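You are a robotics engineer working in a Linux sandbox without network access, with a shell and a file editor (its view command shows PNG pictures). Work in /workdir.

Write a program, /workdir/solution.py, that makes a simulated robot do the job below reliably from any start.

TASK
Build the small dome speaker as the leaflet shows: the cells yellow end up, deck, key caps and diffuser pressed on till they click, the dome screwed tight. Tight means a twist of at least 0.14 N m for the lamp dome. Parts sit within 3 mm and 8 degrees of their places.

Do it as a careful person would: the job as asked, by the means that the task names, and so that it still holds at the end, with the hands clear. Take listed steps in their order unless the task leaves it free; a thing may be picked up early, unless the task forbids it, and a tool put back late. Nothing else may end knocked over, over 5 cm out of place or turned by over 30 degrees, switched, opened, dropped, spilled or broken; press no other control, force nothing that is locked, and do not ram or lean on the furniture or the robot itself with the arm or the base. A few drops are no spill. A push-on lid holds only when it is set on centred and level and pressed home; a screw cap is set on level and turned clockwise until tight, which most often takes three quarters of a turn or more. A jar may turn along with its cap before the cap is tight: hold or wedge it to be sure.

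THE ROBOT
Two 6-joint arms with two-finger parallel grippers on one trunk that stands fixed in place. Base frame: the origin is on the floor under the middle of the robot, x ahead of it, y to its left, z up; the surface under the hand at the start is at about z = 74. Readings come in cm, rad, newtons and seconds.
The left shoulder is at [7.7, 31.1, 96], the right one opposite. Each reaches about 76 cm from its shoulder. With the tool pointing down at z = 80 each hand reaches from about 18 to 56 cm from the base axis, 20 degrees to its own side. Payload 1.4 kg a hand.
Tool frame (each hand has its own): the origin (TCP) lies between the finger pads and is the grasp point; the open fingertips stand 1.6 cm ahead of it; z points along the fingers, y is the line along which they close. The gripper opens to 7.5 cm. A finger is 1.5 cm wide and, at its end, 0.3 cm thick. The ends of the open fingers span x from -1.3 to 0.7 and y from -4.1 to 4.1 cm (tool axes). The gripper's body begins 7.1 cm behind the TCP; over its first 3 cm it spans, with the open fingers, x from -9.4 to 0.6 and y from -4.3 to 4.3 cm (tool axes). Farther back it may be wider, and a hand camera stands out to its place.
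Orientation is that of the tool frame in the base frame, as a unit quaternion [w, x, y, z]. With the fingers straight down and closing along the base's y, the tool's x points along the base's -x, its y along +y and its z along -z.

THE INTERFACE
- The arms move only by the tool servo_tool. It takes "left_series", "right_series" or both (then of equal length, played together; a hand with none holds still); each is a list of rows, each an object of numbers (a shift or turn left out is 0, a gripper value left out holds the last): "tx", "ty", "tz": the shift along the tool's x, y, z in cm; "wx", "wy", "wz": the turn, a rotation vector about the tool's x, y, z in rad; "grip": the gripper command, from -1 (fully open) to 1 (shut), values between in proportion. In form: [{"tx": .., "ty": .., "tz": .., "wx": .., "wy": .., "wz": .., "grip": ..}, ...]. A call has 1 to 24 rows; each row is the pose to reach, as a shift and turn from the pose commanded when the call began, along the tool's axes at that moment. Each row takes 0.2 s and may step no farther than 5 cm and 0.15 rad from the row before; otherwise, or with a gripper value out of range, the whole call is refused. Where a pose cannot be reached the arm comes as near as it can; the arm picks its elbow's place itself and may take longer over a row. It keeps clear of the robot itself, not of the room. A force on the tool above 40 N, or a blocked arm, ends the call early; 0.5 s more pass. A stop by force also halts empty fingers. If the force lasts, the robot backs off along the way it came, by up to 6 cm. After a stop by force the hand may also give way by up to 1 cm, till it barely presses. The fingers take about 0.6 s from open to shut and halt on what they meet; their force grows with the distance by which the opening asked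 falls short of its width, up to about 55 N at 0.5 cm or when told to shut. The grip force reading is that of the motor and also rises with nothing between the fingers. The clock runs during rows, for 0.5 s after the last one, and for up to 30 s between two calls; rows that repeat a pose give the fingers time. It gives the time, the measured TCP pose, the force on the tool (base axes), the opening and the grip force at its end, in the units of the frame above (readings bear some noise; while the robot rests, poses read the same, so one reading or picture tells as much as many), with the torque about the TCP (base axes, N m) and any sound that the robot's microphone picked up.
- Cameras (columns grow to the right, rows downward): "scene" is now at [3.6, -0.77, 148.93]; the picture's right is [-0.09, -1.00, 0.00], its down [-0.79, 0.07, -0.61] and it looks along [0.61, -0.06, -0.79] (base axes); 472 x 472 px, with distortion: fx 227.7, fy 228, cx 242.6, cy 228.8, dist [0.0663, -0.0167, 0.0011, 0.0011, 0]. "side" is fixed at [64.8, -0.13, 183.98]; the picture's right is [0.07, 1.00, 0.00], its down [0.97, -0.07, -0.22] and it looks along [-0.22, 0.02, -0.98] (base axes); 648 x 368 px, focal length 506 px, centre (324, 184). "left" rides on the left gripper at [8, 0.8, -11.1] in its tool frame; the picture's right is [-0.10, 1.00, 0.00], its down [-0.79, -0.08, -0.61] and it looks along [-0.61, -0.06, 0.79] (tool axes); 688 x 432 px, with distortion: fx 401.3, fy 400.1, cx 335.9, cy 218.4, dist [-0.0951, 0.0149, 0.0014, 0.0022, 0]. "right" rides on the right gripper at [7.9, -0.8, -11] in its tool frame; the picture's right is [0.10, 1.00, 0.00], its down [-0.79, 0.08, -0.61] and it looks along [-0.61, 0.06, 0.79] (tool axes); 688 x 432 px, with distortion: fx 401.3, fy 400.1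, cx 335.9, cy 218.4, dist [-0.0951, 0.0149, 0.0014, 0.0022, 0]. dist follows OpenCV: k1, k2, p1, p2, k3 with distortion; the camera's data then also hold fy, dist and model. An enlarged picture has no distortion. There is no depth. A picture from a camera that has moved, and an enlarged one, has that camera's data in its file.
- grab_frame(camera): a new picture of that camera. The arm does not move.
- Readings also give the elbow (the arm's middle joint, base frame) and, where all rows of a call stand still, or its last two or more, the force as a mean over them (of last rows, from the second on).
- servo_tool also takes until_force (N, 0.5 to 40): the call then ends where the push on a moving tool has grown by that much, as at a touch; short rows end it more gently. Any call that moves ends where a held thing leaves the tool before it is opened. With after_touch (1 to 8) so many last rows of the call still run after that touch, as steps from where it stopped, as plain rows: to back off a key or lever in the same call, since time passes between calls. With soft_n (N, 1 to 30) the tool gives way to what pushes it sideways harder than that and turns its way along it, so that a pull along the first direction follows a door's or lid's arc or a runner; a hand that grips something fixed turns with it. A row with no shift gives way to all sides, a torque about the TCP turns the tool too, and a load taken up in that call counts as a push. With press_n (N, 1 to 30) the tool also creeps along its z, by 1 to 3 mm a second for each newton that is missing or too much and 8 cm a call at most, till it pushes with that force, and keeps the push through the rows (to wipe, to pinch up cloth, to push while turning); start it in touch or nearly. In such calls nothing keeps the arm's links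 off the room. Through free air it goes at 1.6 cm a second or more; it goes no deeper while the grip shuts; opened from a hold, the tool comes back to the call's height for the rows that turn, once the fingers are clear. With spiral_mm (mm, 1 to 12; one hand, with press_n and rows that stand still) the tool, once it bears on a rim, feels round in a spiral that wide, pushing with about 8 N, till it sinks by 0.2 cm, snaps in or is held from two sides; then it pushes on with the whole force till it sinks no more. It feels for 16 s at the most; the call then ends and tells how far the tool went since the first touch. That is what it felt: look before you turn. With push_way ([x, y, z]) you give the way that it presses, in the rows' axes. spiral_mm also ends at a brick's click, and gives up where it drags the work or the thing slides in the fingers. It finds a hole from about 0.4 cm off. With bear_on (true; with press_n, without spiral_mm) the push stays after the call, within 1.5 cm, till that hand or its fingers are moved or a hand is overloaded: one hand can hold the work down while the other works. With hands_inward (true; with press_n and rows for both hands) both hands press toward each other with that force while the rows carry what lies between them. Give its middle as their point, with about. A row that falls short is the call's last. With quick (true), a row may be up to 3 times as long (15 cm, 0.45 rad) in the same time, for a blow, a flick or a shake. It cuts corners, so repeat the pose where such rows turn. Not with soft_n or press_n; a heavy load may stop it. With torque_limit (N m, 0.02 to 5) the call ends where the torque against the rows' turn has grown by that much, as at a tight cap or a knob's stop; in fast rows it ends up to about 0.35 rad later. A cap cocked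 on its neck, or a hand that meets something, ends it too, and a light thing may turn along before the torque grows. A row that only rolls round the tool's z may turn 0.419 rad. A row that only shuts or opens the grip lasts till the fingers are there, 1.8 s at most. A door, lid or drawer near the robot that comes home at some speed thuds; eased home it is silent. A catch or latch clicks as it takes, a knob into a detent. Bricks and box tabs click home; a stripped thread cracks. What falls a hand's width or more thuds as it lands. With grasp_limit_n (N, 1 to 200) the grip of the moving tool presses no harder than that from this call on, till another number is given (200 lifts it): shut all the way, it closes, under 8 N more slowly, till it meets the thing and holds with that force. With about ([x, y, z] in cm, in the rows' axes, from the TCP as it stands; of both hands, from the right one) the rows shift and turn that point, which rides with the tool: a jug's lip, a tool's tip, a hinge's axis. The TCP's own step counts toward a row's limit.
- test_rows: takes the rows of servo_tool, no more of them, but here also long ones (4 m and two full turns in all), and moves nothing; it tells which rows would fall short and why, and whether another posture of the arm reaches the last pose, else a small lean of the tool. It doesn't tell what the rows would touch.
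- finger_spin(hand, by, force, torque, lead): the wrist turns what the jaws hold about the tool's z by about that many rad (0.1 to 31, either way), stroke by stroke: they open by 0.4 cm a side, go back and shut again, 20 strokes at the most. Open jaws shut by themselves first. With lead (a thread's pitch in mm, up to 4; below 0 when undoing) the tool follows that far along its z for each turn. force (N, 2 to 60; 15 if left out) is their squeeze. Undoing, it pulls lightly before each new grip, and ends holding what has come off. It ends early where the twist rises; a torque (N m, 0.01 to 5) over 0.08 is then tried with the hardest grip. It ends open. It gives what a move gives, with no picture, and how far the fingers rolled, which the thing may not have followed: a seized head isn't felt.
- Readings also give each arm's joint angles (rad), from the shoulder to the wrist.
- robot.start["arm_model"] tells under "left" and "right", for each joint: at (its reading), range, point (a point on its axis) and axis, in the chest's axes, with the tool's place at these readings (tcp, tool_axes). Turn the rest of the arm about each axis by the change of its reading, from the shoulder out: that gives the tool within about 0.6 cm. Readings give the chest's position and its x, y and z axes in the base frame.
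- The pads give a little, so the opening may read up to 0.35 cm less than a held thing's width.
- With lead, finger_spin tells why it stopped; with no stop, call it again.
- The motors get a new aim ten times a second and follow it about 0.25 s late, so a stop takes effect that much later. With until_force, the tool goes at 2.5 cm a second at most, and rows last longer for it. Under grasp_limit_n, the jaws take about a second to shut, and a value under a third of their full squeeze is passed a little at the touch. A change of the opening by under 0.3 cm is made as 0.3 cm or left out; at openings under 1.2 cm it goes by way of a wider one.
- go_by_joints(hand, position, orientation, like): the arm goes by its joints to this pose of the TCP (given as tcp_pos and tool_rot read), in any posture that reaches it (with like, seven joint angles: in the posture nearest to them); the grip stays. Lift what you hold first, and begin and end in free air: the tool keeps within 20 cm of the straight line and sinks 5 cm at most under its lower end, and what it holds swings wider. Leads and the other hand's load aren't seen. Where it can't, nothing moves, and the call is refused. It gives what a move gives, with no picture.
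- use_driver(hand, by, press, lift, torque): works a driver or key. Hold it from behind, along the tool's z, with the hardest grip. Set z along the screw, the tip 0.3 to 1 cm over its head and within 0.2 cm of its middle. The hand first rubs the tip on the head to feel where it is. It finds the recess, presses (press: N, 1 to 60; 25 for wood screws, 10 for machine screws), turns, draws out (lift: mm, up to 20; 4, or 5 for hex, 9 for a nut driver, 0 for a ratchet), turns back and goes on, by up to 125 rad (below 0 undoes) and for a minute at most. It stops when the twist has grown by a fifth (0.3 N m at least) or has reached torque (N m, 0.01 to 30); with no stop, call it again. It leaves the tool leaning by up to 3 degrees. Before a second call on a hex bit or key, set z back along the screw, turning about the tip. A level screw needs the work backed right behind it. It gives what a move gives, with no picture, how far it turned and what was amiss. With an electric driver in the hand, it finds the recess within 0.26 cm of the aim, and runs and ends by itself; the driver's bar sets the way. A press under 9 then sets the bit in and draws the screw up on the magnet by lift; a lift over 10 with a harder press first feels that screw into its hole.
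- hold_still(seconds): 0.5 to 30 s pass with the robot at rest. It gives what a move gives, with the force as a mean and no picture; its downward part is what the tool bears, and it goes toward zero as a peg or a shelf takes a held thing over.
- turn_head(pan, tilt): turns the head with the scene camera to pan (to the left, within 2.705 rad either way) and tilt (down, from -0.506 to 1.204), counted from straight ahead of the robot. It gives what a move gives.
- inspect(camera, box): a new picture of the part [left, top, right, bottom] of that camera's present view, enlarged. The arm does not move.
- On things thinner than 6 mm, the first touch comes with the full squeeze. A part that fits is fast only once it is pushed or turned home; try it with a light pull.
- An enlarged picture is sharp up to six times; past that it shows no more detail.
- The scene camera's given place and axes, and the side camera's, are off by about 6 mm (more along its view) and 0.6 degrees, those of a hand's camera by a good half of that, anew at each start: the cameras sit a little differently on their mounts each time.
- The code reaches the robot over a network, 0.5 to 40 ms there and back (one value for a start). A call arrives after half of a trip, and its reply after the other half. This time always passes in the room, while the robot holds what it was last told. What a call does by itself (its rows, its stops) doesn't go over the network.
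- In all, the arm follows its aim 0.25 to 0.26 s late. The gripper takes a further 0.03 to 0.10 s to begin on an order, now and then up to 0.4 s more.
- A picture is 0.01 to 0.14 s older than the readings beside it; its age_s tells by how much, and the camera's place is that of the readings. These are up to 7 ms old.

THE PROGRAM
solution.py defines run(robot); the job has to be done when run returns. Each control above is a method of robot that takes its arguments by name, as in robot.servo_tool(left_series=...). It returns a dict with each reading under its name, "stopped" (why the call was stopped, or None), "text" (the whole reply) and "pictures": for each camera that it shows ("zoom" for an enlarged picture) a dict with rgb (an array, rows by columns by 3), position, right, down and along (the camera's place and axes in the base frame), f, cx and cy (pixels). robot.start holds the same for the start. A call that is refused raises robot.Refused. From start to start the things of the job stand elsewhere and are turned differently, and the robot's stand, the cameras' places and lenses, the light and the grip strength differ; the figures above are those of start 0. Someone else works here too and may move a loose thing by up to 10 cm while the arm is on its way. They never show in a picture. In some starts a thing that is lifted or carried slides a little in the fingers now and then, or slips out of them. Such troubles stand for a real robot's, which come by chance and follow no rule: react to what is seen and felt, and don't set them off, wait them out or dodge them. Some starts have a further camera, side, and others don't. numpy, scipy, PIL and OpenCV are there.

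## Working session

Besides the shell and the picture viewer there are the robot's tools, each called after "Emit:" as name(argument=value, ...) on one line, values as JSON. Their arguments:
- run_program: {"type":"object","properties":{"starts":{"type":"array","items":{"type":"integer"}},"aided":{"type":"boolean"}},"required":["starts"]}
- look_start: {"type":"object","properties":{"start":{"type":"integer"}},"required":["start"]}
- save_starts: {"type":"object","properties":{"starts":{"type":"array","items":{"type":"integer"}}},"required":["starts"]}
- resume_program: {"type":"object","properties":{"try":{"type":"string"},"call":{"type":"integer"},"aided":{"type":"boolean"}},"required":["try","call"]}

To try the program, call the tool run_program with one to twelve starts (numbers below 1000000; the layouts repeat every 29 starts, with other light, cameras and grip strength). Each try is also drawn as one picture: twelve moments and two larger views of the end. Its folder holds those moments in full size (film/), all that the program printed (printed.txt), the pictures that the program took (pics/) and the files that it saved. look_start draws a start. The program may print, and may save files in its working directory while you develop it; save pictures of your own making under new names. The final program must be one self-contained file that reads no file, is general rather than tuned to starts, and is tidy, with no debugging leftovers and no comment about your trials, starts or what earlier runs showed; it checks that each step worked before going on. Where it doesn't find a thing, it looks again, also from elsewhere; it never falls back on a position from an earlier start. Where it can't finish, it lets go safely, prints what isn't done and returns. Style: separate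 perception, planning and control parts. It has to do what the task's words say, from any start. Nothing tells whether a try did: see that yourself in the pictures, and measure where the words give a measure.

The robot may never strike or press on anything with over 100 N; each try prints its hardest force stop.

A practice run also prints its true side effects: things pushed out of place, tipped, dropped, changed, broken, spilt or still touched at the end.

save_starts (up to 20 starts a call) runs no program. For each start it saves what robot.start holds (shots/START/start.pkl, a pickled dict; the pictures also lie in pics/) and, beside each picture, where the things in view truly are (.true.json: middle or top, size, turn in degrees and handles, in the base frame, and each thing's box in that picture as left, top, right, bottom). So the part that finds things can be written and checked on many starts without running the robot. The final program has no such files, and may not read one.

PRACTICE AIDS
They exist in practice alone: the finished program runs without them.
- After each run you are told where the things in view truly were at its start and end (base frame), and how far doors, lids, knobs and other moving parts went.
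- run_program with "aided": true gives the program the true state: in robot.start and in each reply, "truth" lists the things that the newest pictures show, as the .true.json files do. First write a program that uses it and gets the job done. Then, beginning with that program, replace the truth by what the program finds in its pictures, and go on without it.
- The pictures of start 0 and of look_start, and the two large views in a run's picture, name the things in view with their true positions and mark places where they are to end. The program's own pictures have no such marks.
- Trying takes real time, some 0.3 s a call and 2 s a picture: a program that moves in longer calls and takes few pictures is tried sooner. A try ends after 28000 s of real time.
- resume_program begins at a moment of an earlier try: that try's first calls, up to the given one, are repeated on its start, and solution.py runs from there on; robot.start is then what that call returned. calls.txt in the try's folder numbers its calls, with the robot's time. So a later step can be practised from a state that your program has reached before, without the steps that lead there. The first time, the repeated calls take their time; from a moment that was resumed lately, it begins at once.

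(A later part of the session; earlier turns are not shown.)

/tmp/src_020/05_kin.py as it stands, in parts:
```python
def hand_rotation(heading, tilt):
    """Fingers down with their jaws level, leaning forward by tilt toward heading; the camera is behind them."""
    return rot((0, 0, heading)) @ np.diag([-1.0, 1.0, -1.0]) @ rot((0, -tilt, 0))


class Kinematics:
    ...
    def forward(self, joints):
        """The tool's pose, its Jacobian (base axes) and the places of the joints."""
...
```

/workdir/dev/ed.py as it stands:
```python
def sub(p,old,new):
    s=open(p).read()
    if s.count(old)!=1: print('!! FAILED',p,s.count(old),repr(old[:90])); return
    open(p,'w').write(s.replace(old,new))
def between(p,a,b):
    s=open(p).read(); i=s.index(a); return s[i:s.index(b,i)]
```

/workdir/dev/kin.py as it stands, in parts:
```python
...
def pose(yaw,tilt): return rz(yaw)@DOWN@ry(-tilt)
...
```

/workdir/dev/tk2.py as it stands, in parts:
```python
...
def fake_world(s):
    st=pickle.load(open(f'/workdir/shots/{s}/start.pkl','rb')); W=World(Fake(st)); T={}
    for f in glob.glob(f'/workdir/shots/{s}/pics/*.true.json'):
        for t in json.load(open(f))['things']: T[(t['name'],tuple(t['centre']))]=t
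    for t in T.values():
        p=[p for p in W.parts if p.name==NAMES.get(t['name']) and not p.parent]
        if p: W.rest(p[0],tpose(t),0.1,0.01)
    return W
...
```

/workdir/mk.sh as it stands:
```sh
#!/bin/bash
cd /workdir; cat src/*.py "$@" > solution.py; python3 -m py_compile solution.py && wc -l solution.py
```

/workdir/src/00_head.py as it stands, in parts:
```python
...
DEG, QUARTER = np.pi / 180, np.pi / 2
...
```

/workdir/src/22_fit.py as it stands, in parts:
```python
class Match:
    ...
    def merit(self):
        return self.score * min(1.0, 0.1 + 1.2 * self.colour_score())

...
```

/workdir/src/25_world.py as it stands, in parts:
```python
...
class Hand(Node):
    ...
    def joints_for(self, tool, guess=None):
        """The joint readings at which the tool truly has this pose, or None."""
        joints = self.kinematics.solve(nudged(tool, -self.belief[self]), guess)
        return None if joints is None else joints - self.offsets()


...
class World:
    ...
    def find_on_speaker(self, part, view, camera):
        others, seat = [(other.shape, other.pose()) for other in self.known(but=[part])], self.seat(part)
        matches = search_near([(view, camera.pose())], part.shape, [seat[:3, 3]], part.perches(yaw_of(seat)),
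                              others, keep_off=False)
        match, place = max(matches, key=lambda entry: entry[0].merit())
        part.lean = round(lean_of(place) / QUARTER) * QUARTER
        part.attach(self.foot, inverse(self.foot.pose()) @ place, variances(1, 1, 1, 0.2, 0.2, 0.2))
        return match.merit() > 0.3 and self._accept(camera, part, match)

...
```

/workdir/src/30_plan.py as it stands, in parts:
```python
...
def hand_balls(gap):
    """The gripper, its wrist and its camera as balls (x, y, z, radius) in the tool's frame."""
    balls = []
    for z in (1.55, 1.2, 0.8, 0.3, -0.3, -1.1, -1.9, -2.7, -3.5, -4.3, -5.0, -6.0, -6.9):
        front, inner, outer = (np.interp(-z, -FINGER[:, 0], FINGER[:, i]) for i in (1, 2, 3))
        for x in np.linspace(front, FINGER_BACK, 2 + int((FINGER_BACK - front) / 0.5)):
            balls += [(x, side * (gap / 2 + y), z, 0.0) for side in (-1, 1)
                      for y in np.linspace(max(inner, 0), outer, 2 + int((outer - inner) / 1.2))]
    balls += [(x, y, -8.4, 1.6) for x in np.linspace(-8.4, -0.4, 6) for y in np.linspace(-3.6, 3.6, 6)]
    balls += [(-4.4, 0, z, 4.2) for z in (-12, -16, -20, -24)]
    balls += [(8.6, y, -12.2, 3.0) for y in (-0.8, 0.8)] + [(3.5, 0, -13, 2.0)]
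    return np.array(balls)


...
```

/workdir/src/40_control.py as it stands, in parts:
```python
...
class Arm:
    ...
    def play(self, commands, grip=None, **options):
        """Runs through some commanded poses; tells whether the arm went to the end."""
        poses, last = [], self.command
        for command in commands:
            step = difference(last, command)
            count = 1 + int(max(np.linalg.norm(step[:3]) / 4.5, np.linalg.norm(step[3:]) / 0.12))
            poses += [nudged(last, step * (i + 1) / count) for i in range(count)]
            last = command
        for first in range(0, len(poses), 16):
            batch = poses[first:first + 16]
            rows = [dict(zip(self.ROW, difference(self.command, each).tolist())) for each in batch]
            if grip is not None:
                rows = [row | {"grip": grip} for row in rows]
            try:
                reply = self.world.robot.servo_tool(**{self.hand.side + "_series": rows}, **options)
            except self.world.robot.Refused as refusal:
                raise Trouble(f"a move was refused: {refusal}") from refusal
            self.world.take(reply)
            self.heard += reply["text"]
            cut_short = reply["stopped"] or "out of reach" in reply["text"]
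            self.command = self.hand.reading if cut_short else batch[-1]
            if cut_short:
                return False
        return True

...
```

```bash
cd /workdir; awk -F'[][ ]' '$2>=735 && $2<=762' runs/023_start15/log.txt | cut -c1-200; awk -F'[][ ]' '$2>=835 && $2<=866' runs/023_start15/log.txt | cut -c1-200; cat > /tmp/k.py <<'EOF'
exec(open('/workdir/dev/tk2.py').read())
W=fake_world(15); h=W.hands['right']
for p,hd,t in (((28.62,-19.14,77.7),114,-41),((30.4,-17.2,79.4),114,-41),((29.58,-20.51,76.03),-66,-39),((28.9,-20.9,76.85),83,46)):
    tool=pose(p,hand_rotation(hd*DEG,t*DEG)); j=h.joints_for(tool); print(p,hd,t,j); print(h.kinematics.forward(j)[2][2:].ravel())
EOF
python3 /tmp/k.py; grep -l "leant" runs/*/log.txt; ls runs/023_start15/film/
```

```text
[738 795s] travel r [ 29.07 -19.95  77.78] h-65 t27 miss [-0.16  0.11  0.22] gap 2.37
[739 795s]   sight p152 r red key cap OK sc 0.62 n 72 col 0.29 sur 1 d [ 0.23 -0.08 -0.04] [-0.4 -1.  -0. ] err [-0.27 -0.73 -0.3 ]  lean 87.1/86
[746 800s] lower r to 0.75 left 0.71 miss [ 0.03 -0.06  0.71] [ 0.12 -0.18  0.28] F [ 0.6 -0.7  0.7]
[747 800s]   sight p153 r red key cap OK sc 0.59 n 72 col 0.22 sur 1 d [ 0.02 -0.02 -0.01] [-0.6 -1.  -0. ] err [-0.26 -0.73 -0.31]  lean 86.8/86
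[750 803s] lower r to 0.00 left -0.07 miss [-0.01  0.02 -0.07] [-0.11  0.07 -0.04] F [-0.5 -0.1  2.5]
[751 804s] clamp gap 1.05
[753 805s]   sight p154 r red key cap OK sc 0.74 n 36 col 0.20 sur 0 d [-0.02  0.02  0.02] [ 0.6 -0.9 -0.1] err [-0.26 -0.72 -0.27]  lean 86.5/86
[756 816s] TEXT servo_tool the right forearm leant on something, up to 9 N
[757 817s] TEXT servo_tool the right forearm leant on something, up to 15 N
[758 818s] TEXT servo_tool the right forearm leant on something, up to 24 N
[759 818s] TEXT servo_tool the right forearm leant on something, up to 23 N
[759 818s] travel r [ 28.62 -19.14  77.71] h114 t-41 miss [1.84 1.96 1.71] gap 1.05
[760 818s]   sight p155 r red key cap OK sc 0.49 n 36 col 0.24 sur 0 d [-0.02  0.    0.05] [-0.2 -0.5  0. ] err [-0.33 -0.98 -0.42]  lean 23.6/25
[761 820s] TEXT servo_tool the right forearm leant on something, up to 61 N | hardest press of base, trunk or arm so far: 59 N | stopped in row 4 (right hand): the arm was blocked (forearm on somethin
[761 820s] TROUBLE the right hand was stopped
[762 821s] TEXT servo_tool the right forearm leant on something, up to 6 N | hardest press of base, trunk or arm so far: 59 N
[835 900s] find red key cap True [ 29.   -19.85  74.39] -65 [ 0.43 -0.9   0.  ] [([29.3, -19.1, 74.6], 86)]
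[836 900s]   sight p173 r red key cap OK sc 0.61 n 76 col 0.73 sur 0 d [-0.   -0.01  0.01] [-0.  -0.2 -0. ] err [-0.31 -0.76 -0.2 ]  lean 89.6/86
[836 900s] righting red key cap ('[ 29.32 -20.56  75.74] h115 t30', '[ 28.6  -19.07  75.56] h114 t-41', 18.900256358815025)
[837 910s] TEXT servo_tool hardest press of base, trunk or arm so far: 59 N
[838 914s] TEXT servo_tool hardest press of base, trunk or arm so far: 59 N
[839 915s] TEXT servo_tool hardest press of base, trunk or arm so far: 59 N
[840 916s] TEXT servo_tool hardest press of base, trunk or arm so far: 59 N
[841 917s] TEXT servo_tool hardest press of base, trunk or arm so far: 59 N
[842 918s] TEXT servo_tool hardest press of base, trunk or arm so far: 59 N
[842 918s] travel r [ 29.32 -20.56  77.64] h115 t30 miss [-0.   -0.03  0.23] gap 2.41
[843 918s]   sight p174 r red key cap OK sc 0.70 n 71 col 0.45 sur 4 d [ 0.15 -0.03 -0.05] [ 1.3 -2.8  0.1] err [-0.3  -0.77 -0.27]  lean 88.7/86
[844 919s] TEXT servo_tool hardest press of base, trunk or arm so far: 59 N
[845 920s] TEXT servo_tool hardest press of base, trunk or arm so far: 59 N
[846 920s] TEXT servo_tool hardest press of base, trunk or arm so far: 59 N
[847 921s] TEXT servo_tool hardest press of base, trunk or arm so far: 59 N
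[848 922s] TEXT servo_tool hardest press of base, trunk or arm so far: 59 N
[848 922s] lower r to 0.70 left 0.55 miss [0.03 0.02 0.55] [ 0.04 -0.01  0.  ] F [ 0.6 -0.4  0.6]
[849 922s]   sight p175 r red key cap OK sc 0.66 n 70 col 0.21 sur 2 d [ 0.03  0.   -0.07] [ 0.4 -2.1 -0.1] err [-0.3  -0.77 -0.26]  lean 88.2/86
[850 923s] TEXT servo_tool hardest press of base, trunk or arm so far: 59 N
[851 923s] TEXT servo_tool hardest press of base, trunk or arm so far: 59 N
[852 924s] TEXT servo_tool hardest press of base, trunk or arm so far: 59 N
[852 924s] lower r to 0.00 left -0.10 miss [-0.05  0.05 -0.1 ] [ 0.   -0.1  -0.01] F [ 0.7 -0.7  0. ]
[853 925s] TEXT servo_tool hardest press of base, trunk or arm so far: 59 N
[853 925s] clamp gap 1.07
[854 926s] TEXT servo_tool hardest press of base, trunk or arm so far: 59 N
[855 926s]   sight p176 r red key cap OK sc 0.69 n 36 col 0.09 sur 1 d [-0.01  0.01 -0.13] [ 0.5 -1.  -0.1] err [-0.3  -0.77 -0.19]  lean 87.8/87
[856 928s] TEXT servo_tool hardest press of base, trunk or arm so far: 59 N
[857 931s] TEXT servo_tool the right forearm leant on something, up to 12 N | hardest press of base, trunk or arm so far: 59 N
[858 932s] TEXT servo_tool the right forearm leant on something, up to 22 N | hardest press of base, trunk or arm so far: 59 N
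[859 932s] TEXT servo_tool the right forearm leant on something, up to 22 N | hardest press of base, trunk or arm so far: 59 N
[859 932s] travel r [ 28.67 -19.25  77.66] h114 t-40 miss [1.63 1.41 1.71] gap 1.07
[860 932s]   sight p177 r red key cap OK sc 0.53 n 35 col 0.15 sur 0 d [-0.02  0.01  0.05] [ 0.  -0.9  0. ] err [-0.37 -0.96 -0.23]  lean 22.6/24
[861 934s] TEXT servo_tool the right forearm leant on something, up to 37 N | hardest press of base, trunk or arm so far: 59 N
[861 934s] lower r to -1.00 left 3.35 miss [1.79 1.97 3.35] [ 4.12 -3.29  4.56] F [ 2.6 -8.7 17.7]
[862 935s] TEXT servo_tool the right forearm leant on something, up to 35 N | hardest press of base, trunk or arm so far: 59 N
[863 936s] TEXT servo_tool the right forearm leant on something, up to 16 N | hardest press of base, trunk or arm so far: 59 N
[864 937s] TEXT servo_tool the right forearm leant on something, up to 40 N | hardest press of base, trunk or arm so far: 59 N | stopped in row 1 (right hand): the arm was blocked (forearm on somethin
[864 937s] TROUBLE the right hand was stopped
[865 938s] TEXT servo_tool hardest press of base, trunk or arm so far: 59 N
[866 939s] TEXT servo_tool hardest press of base, trunk or arm so far: 59 N
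(28.62, -19.14, 77.7) 114 -41 [ 0.96  0.72  2.13  0.71  2.17 -0.9 ]
[ 17.19 -14.17 115.85  24.59  -3.7   94.12  24.94  -3.21  85.75  23.8   -8.27  84.71]
(30.4, -17.2, 79.4) 114 -41 [ 0.95  0.72  2.01  0.83  2.17 -0.91]
[ 17.37 -14.28 115.84  26.37  -1.82  95.84  26.76  -1.28  87.48  25.58  -6.33  86.41]
(29.58, -20.51, 76.03) -66 -39 [-0.11  0.76  2.13  0.65  1.    0.93]
[ 26.   -32.21 115.19  38.   -33.52  93.04  38.86 -33.62  84.7   34.32 -31.2   83.45]
(28.9, -20.9, 76.85) 83 46 [ 0.01  0.28  2.63  0.09  0.78 -1.38]
[ 15.32 -29.9  121.36  26.8  -29.77  98.9   31.73 -29.71  92.11  28.13 -27.25  89.12]
runs/023_start15/log.txt
00_0s.png
01_57s.png
02_104s.png
03_148s.png
04_233s.png
05_360s.png
06_551s.png
07_722s.png
08_890s.png
09_1041s.png
10_1279s.png
11_1559s.png
```

View /workdir/runs/023_start15/film.png

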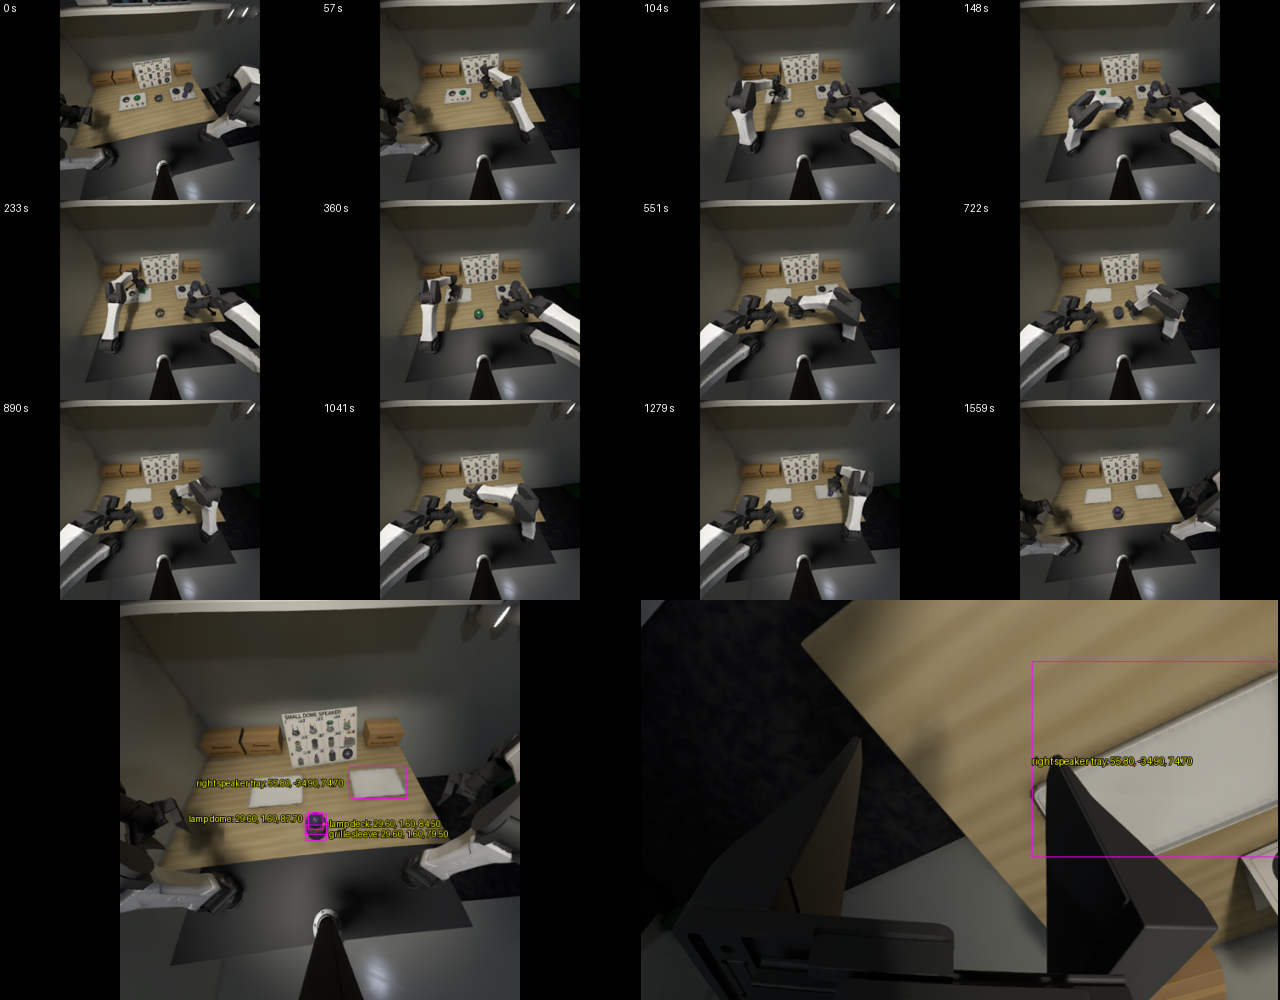

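```bash
cd /workdir; cat > /tmp/e3.py <<'EOF'
exec(open('dev/ed.py').read())
sub('src/30_plan.py','''    balls += [(8.6, y, -12.2''','''    balls += [(4 * np.cos(a) - 4.4, 4 * np.sin(a), -16.6, 3.3) for a in np.arange(0, 360, 45) * DEG]
    balls += [(8.6, y, -12.2''')
sub('src/40_control.py','''reply["stopped"] or "out of reach" in reply["text"]''','''reply["stopped"] or "out of reach" in reply["text"] or "leant on" in reply["text"]''')
sub('src/25_world.py','match.merit() > 0.3 and','match.merit() > 0.22 and')
EOF
python3 /tmp/e3.py; grep -l "held thing left" runs/0*/log.txt | while read f; do echo $f; grep -B3 -A1 "held thing left" $f | grep -E "FAULT|held thing|TROUBLE" | cut -c1-120 | head -4; done 2>/dev/null | head -60; (for s in 0 2 4 6 8 10 12 14 16 18; do timeout 200 python3 dev/smoke.py $s 0 | tr '\n' ' '; echo; done > /tmp/s1.txt 2>&1 & for s in 1 3 5 7 9 11 13 15 17 19; do timeout 200 python3 dev/smoke.py $s 0| tr '\n' ' '; echo; done > /tmp/s2.txt 2>&1; wait); cat /tmp/s1.txt /tmp/s2.txt | cut -c1-250
```

```text
runs/020_start2/log.txt
[601 586s] TEXT servo_tool heard: thud | stopped in row 1 (right hand): the held thing left the tool; the commanded pose
[601 586s] TROUBLE the right hand was stopped on its way
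runs/021_start6/log.txt
[725 811s] TEXT servo_tool stopped in row 12 (left hand): the held thing left the tool; the commanded pose is now the me
[725 811s] TROUBLE the left hand was stopped on its way
runs/022_start15/log.txt
[118 141s] TEXT servo_tool stopped in row 4 (left hand): the held thing left the tool; the commanded pose is now the mea
[118 141s] TROUBLE the left hand was stopped
runs/022_start19/log.txt
[934 952s] TEXT servo_tool heard: thud | stopped in row 8 (right hand): the held thing left the tool; the commanded pose
[934 952s] TROUBLE the right hand was stopped on its way
The speaker is built. 551 35s 
The speaker is built. 557 36s 
The speaker is built. 554 37s 
The speaker is built. 559 40s 
The speaker is built. 554 37s 
The speaker is built. 583 37s 
The speaker is built. 553 36s 
The speaker is built. 550 36s 
The speaker is built. 557 36s 
The speaker is built. 563 34s 
The speaker is built. 571 37s 
The speaker is built. 560 37s 
The speaker is built. 565 37s 
The speaker is built. 553 36s 
The speaker is built. 550 35s 
The speaker is built. 561 38s 
The speaker is built. 563 37s 
The speaker is built. 556 38s 
The speaker is built. 566 38s 
The speaker is built. 557 35s 
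```

```bash
cd /workdir; (timeout 500 python3 dev/plan4.py 1 > /tmp/s1.txt & timeout 500 python3 dev/plan4.py 2 > /tmp/s2.txt; wait); cat /tmp/s1.txt /tmp/s2.txt | cut -c1-200
```

```text
cell 1 [30. 36.] l (23, -10)->(-24, -10) lean 90 w3.5 | (66, -30)->(-84, 44) lean 16 w1.8 | 3s
cell 1 [40. 25.] l (58, -10)->(-24, -10) lean 90 w3.5 | (66, -30)->(-84, 44) lean 16 w1.8 | 3s
cell 2 [51.  1.] l (-61, 15)->(-114, 15) lean 180 w1.8 | (-114, 33)->(-100, -41) lean 106 w1.8 | (80, -30)->(-84, 44) lean 16 w1.8 | 6s
cell 2 [ 39. -28.] r (95, -5)->(-66, -5) lean 180 w1.8 | (114, 33)->(100, -41) lean 106 w1.8 | (-80, -30)->(84, 44) lean 16 w1.8 | 5s
spacer 1 [42. 38.] l (77, -10)->(-24, -10) lean 90 w1.6 | (66, 33)->(96, -41) lean 16 w1.3 | 2s
spacer 1 [50.  1.] l (-80, 15)->(-114, 15) lean 90 w1.3 | (66, -30)->(-84, 44) lean 16 w1.3 | 2s
red ke 1 [31. 37.] l (96, -10)->(-24, -10) lean 90 w1.1 | (66, -30)->(-84, 32) lean 28 w1.2 | 2s
red ke 1 [29.  8.] l (-80, 30)->(66, 30) lean 90 w1.2 | (66, -30)->(-84, 32) lean 28 w1.2 | 2s
red ke 2 [46. 33.] l (-76, -10)->(-24, -10) lean 180 w1.2 | (66, -30)->(66, 32) lean 118 w1.2 | (66, -30)->(-84, 32) lean 28 w1.2 | 3s
red ke 2 [44. -6.] r (-67, -10)->(24, -10) lean 180 w1.2 | (-66, 30)->(100, -41) lean 109 w1.2 | (-80, -30)->(84, 32) lean 28 w1.2 | 4s
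diffus 1 [47. 27.] l (-56, 0)->(-24, 0) lean 90 w3.8 | (-114, -27)->(-84, 45) lean 18 w2.2 | 2s
diffus 1 [34. 26.] l (-86, 0)->(-24, 0) lean 90 w3.8 | (-114, -27)->(-84, 45) lean 18 w2.2 | 3s
dome 1 [43. 19.] l (53, -5)->(66, -5) lean 90 w5.6 | (66, -30)->(-84, 52) lean 8 w5.6 | 2s
dome 1 [54. 13.] l (-76, 10)->(66, 10) lean 90 w5.6 | (66, -30)->(-84, 52) lean 8 w5.6 | 2s
cell 1 [ 34. -20.] r (24, -10)->(24, -10) lean 90 w3.5 | (-66, -30)->(84, 44) lean 16 w1.8 | 3s
cell 1 [ 27. -22.] r (-33, -10)->(24, -10) lean 90 w3.5 | (-66, -30)->(84, 44) lean 16 w1.8 | 3s
cell 2 [40. 12.] l (-117, 0)->(-24, 0) lean 180 w1.8 | (66, 33)->(-100, -41) lean 106 w1.8 | (80, -30)->(-84, 44) lean 16 w1.8 | 7s
cell 2 [47. 37.] l (-23, 0)->(-24, 0) lean 180 w1.8 | (66, 33)->(-100, -41) lean 106 w1.8 | (80, -30)->(-84, 44) lean 16 w1.8 | 5s
spacer 1 [ 39. -29.] r (-55, 25)->(-66, 25) lean 90 w1.3 | (-66, 33)->(-96, -41) lean 16 w1.3 | 3s
spacer 1 [43. 31.] l (10, 0)->(-24, 0) lean 90 w1.6 | (66, 33)->(96, -41) lean 16 w1.3 | 3s
red ke 1 [36. 34.] l (80, -10)->(-24, -10) lean 90 w1.1 | (66, -30)->(-84, 32) lean 28 w1.2 | 2s
red ke 1 [ 49. -36.] r (-52, -5)->(24, -5) lean 90 w1.1 | (-66, 33)->(24, -29) lean 28 w1.2 | 2s
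red ke 2 [32. 30.] l (-25, -10)->(-24, -10) lean 180 w1.2 | (66, 30)->(-100, -41) lean 109 w1.2 | (80, -30)->(-84, 32) lean 28 w1.2 | 4s
red ke 2 [55. 10.] l (-123, -10)->(-24, -10) lean 180 w1.2 | (66, 30)->(-100, -41) lean 109 w1.2 | (80, -30)->(-84, 32) lean 28 w1.2 | 5s
diffus 1 [43.  5.] l (41, -5)->(-24, -5) lean 90 w3.8 | (-114, -27)->(-84, 45) lean 18 w2.2 | 3s
diffus 1 [40. 31.] l (-48, 0)->(-24, 0) lean 90 w3.8 | (-114, -27)->(-84, 45) lean 18 w2.2 | 3s
dome 1 [54. -3.] r (70, 25)->(-66, 25) lean 90 w5.6 | (-66, 30)->(-96, -52) lean 8 w5.6 | 3s
dome 1 [ 33. -36.] r (14, -5)->(-66, -5) lean 90 w5.6 | (-66, -30)->(84, 52) lean 8 w5.6 | 2s
```

```bash
cd /workdir; for f in 020_start2 021_start6 022_start15 022_start19; do echo == $f; grep -B7 -m1 "held thing left" runs/$f/log.txt | cut -c1-190; grep -B100 -m1 "held thing left" runs/$f/log.txt | grep -E "STEP|FAULT|clamp" | tail -3; done; ls runs | cut -c1-3 | uniq -c | tr '\n' ' '
```

```text
== 020_start2
[584 572s] travel r [ 53.15 -42.49  78.65] h-3 t4 miss [0.15 0.01 0.37] gap 6.12
[585 572s]   sight p124 r deck OK sc 0.60 n 420 col 0.86 sur 6 d [-0.02 -0.12  0.03] [-0.5 -0.1 -0.2] err [-0.45 -0.82 -0.68] yaw -0.6 lean 0.5/0
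[590 576s] lower r to 0.95 left 0.79 miss [-0.06 -0.1   0.79] [ 0.2  -0.25  0.14] F [ 3.3 -0.8 -0.2]
[591 576s]   sight p125 r deck OK sc 0.63 n 404 col 0.86 sur 3 d [ 0.01 -0.04  0.06] [-0.5 -0.1 -0.2] err [-0.46 -0.83 -0.66] yaw -0.6 lean 0.6/0
[596 580s] lower r to 0.00 left -0.16 miss [-0.04 -0.   -0.16] [ 0.03  0.02 -0.02] F [-7.4  1.9  0.3]
[597 581s] clamp gap 4.79
[599 582s]   sight p126 r deck OK sc 0.62 n 389 col 0.86 sur 1 d [-0.02 -0.06  0.02] [-0.3  0.1 -0.1] err [-0.43 -0.74 -0.62] yaw -0.6 lean 1.6/1
[601 586s] TEXT servo_tool heard: thud | stopped in row 1 (right hand): the held thing left the tool; the commanded pose is now the measured one
[536 522s] clamp gap 0.32
[576 558s] STEP fit deck
[597 581s] clamp gap 4.79
== 021_start6
[723 804s]   sight p153 h dome OK sc 0.66 n 39 col 0.75 sur 0 d [ 0.05 -0.05 -0.07] [-0. -0.  0.] err [-0.61 -1.2  -0.73]  lean 0.0/0
[723 804s]   sight p151 h cell OK sc 0.77 n 40 col 0.62 sur 0 d [ 0.04  0.   -0.06] [0.1 0.  0. ] err [ 0.48 -0.97 -0.7 ]  lean 0.0/0
[723 804s]   sight p151 h spacer OK sc 0.74 n 26 col 0.70 sur 0 d [ 0.02  0.   -0.03] [-0.  -0.1  0. ] err [ 0.79 -0.89 -0.73]  lean 0.0/0
[723 804s]   sight p151 h spacer OK sc 0.78 n 25 col 0.68 sur 0 d [ 0.02  0.   -0.03] [ 0. -0.  0.] err [ 0.67 -0.92 -0.73]  lean 0.0/0
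[723 804s]   sight p153 h red key cap OK sc 0.81 n 21 col 0.56 sur 0 d [ 0.02 -0.01 -0.03] [-0. -0.  0.] err [-0.47 -1.09 -0.68]  lean 0.0/0
[723 804s]   sight p153 h yellow key cap OK sc 0.78 n 22 col 0.65 sur 0 d [ 0.01 -0.01 -0.02] [-0. -0.  0.] err [-0.57 -1.08 -0.68]  lean 0.0/0
[723 804s]   sight p153 h diffuser OK sc 0.57 n 15 col 0.92 sur 0 d [ 0.02 -0.02 -0.02] [-0.2 -0.1  0. ] err [-0.97 -1.06 -0.75]  lean 0.0/0
[725 811s] TEXT servo_tool stopped in row 12 (left hand): the held thing left the tool; the commanded pose is now the measured one
[638 711s] STEP fit cell
[664 744s] clamp gap 3.39
[703 784s] clamp gap 1.69
== 022_start15
[107 131s]   sight p27 r cell OK sc 0.62 n 35 col 0.35 sur 12 d [-0.16  0.01  0.31] [-0.7 -1.   0.1] err [ 0.75 -0.49 -0.22]  lean 0.3/0
[114 138s] lower l to 9.18 left 9.10 miss [-0.04 -0.02  9.1 ] [-0.19 -0.03 -0.19] F [ 0.3 -2.2 -0.3]
[116 138s]   sight p28 l foot OK sc 0.62 n 417 col 0.42 sur 2 d [-0.03  0.03 -0.01] [0.2 0.1 0.2] err [ 0.65 -0.46 -0.23] yaw -1.0 lean 0.3/0
[116 138s]   sight p29 r foot OK sc 0.72 n 354 col 0.56 sur 1 d [ 0.01 -0.01  0.01] [-0.1 -0.2 -0.2] err [ 0.65 -0.47 -0.22] yaw -1.1 lean 0.3/0
[116 138s]   fingers p29 r l OK sc 0.75 n 70 sur 4 d [-0.07  0.01  0.05] [-0.   0.1 -0.1]
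[116 138s]   sight p28 l cell OK sc 0.57 n 67 col 0.16 sur 1 d [ 0.12 -0.02 -0.19] [ 0.2  0.2 -0. ] err [ 0.71 -0.49 -0.21]  lean 0.3/0
[116 138s]   sight p29 r cell OK sc 0.71 n 40 col 0.33 sur 1 d [-0.03 -0.04 -0.  ] [-0.6 -0.4  0.1] err [ 0.7  -0.49 -0.21]  lean 0.4/0
[118 141s] TEXT servo_tool stopped in row 4 (left hand): the held thing left the tool; the commanded pose is now the measured one
[45 61s] clamp gap 0.49
[77 100s] STEP fit cell
[98 121s] clamp gap 1.68
== 022_start19
[933 949s]   sight p230 h driver OK sc 0.67 n 106 col 0.92 sur 0 d [ 0.01 -0.01 -0.03] [ 0.1  0.3 -0.1] err [-0.78  1.62 -0.87] yaw -177.9 lean 0.2/0
[933 949s]   sight p233 h deck OK sc 0.66 n 182 col 0.86 sur 0 d [ 0.01 -0.   -0.02] [-0.4 -0.1 -0.1] err [ 1.46  1.64 -0.79] yaw 3.1 lean 0.3/0
[933 949s]   sight p233 h dome OK sc 0.62 n 44 col 0.73 sur 0 d [ 0.03 -0.03 -0.06] [-0.2 -0.1  0. ] err [ 1.8   1.28 -0.79]  lean 0.1/0
[933 949s]   sight p232 h red key cap OK sc 0.77 n 22 col 0.54 sur 0 d [ 0.01 -0.01 -0.03] [-0.1 -0.1  0. ] err [ 1.29  1.37 -0.7 ]  lean 0.0/0
[933 949s]   sight p233 h yellow key cap OK sc 0.76 n 21 col 0.68 sur 0 d [ 0.02 -0.01 -0.03] [-0. -0.  0.] err [ 1.44  1.25 -0.7 ]  lean 0.0/0
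[933 949s]   sight p233 h diffuser OK sc 0.50 n 14 col 0.91 sur 0 d [ 0.01 -0.01 -0.02] [-0.2 -0.1  0. ] err [ 2.09  1.25 -0.77]  lean 0.0/0
[933 949s] find spacer False [43.98 24.97  0.99] 0 [0. 0. 1.] 
[934 952s] TEXT servo_tool heard: thud | stopped in row 8 (right hand): the held thing left the tool; the commanded pose is now the measured one
[804 839s] STEP fit spacer
[831 866s] clamp gap 1.17
      1 002       1 003       1 004       1 005       1 006       1 007       3 008       3 009       8 010       3 011       3 012      12 013       1 014       2 015       6 016      12 017      12 018       1 019      12 020      12 021      12 022      12 023 
```

```bash
cd /workdir; ./mk.sh dev/tail.py; rm -rf dev/bak/src_023; cp -r src dev/bak/src_024
```

```text
2315 solution.py
```

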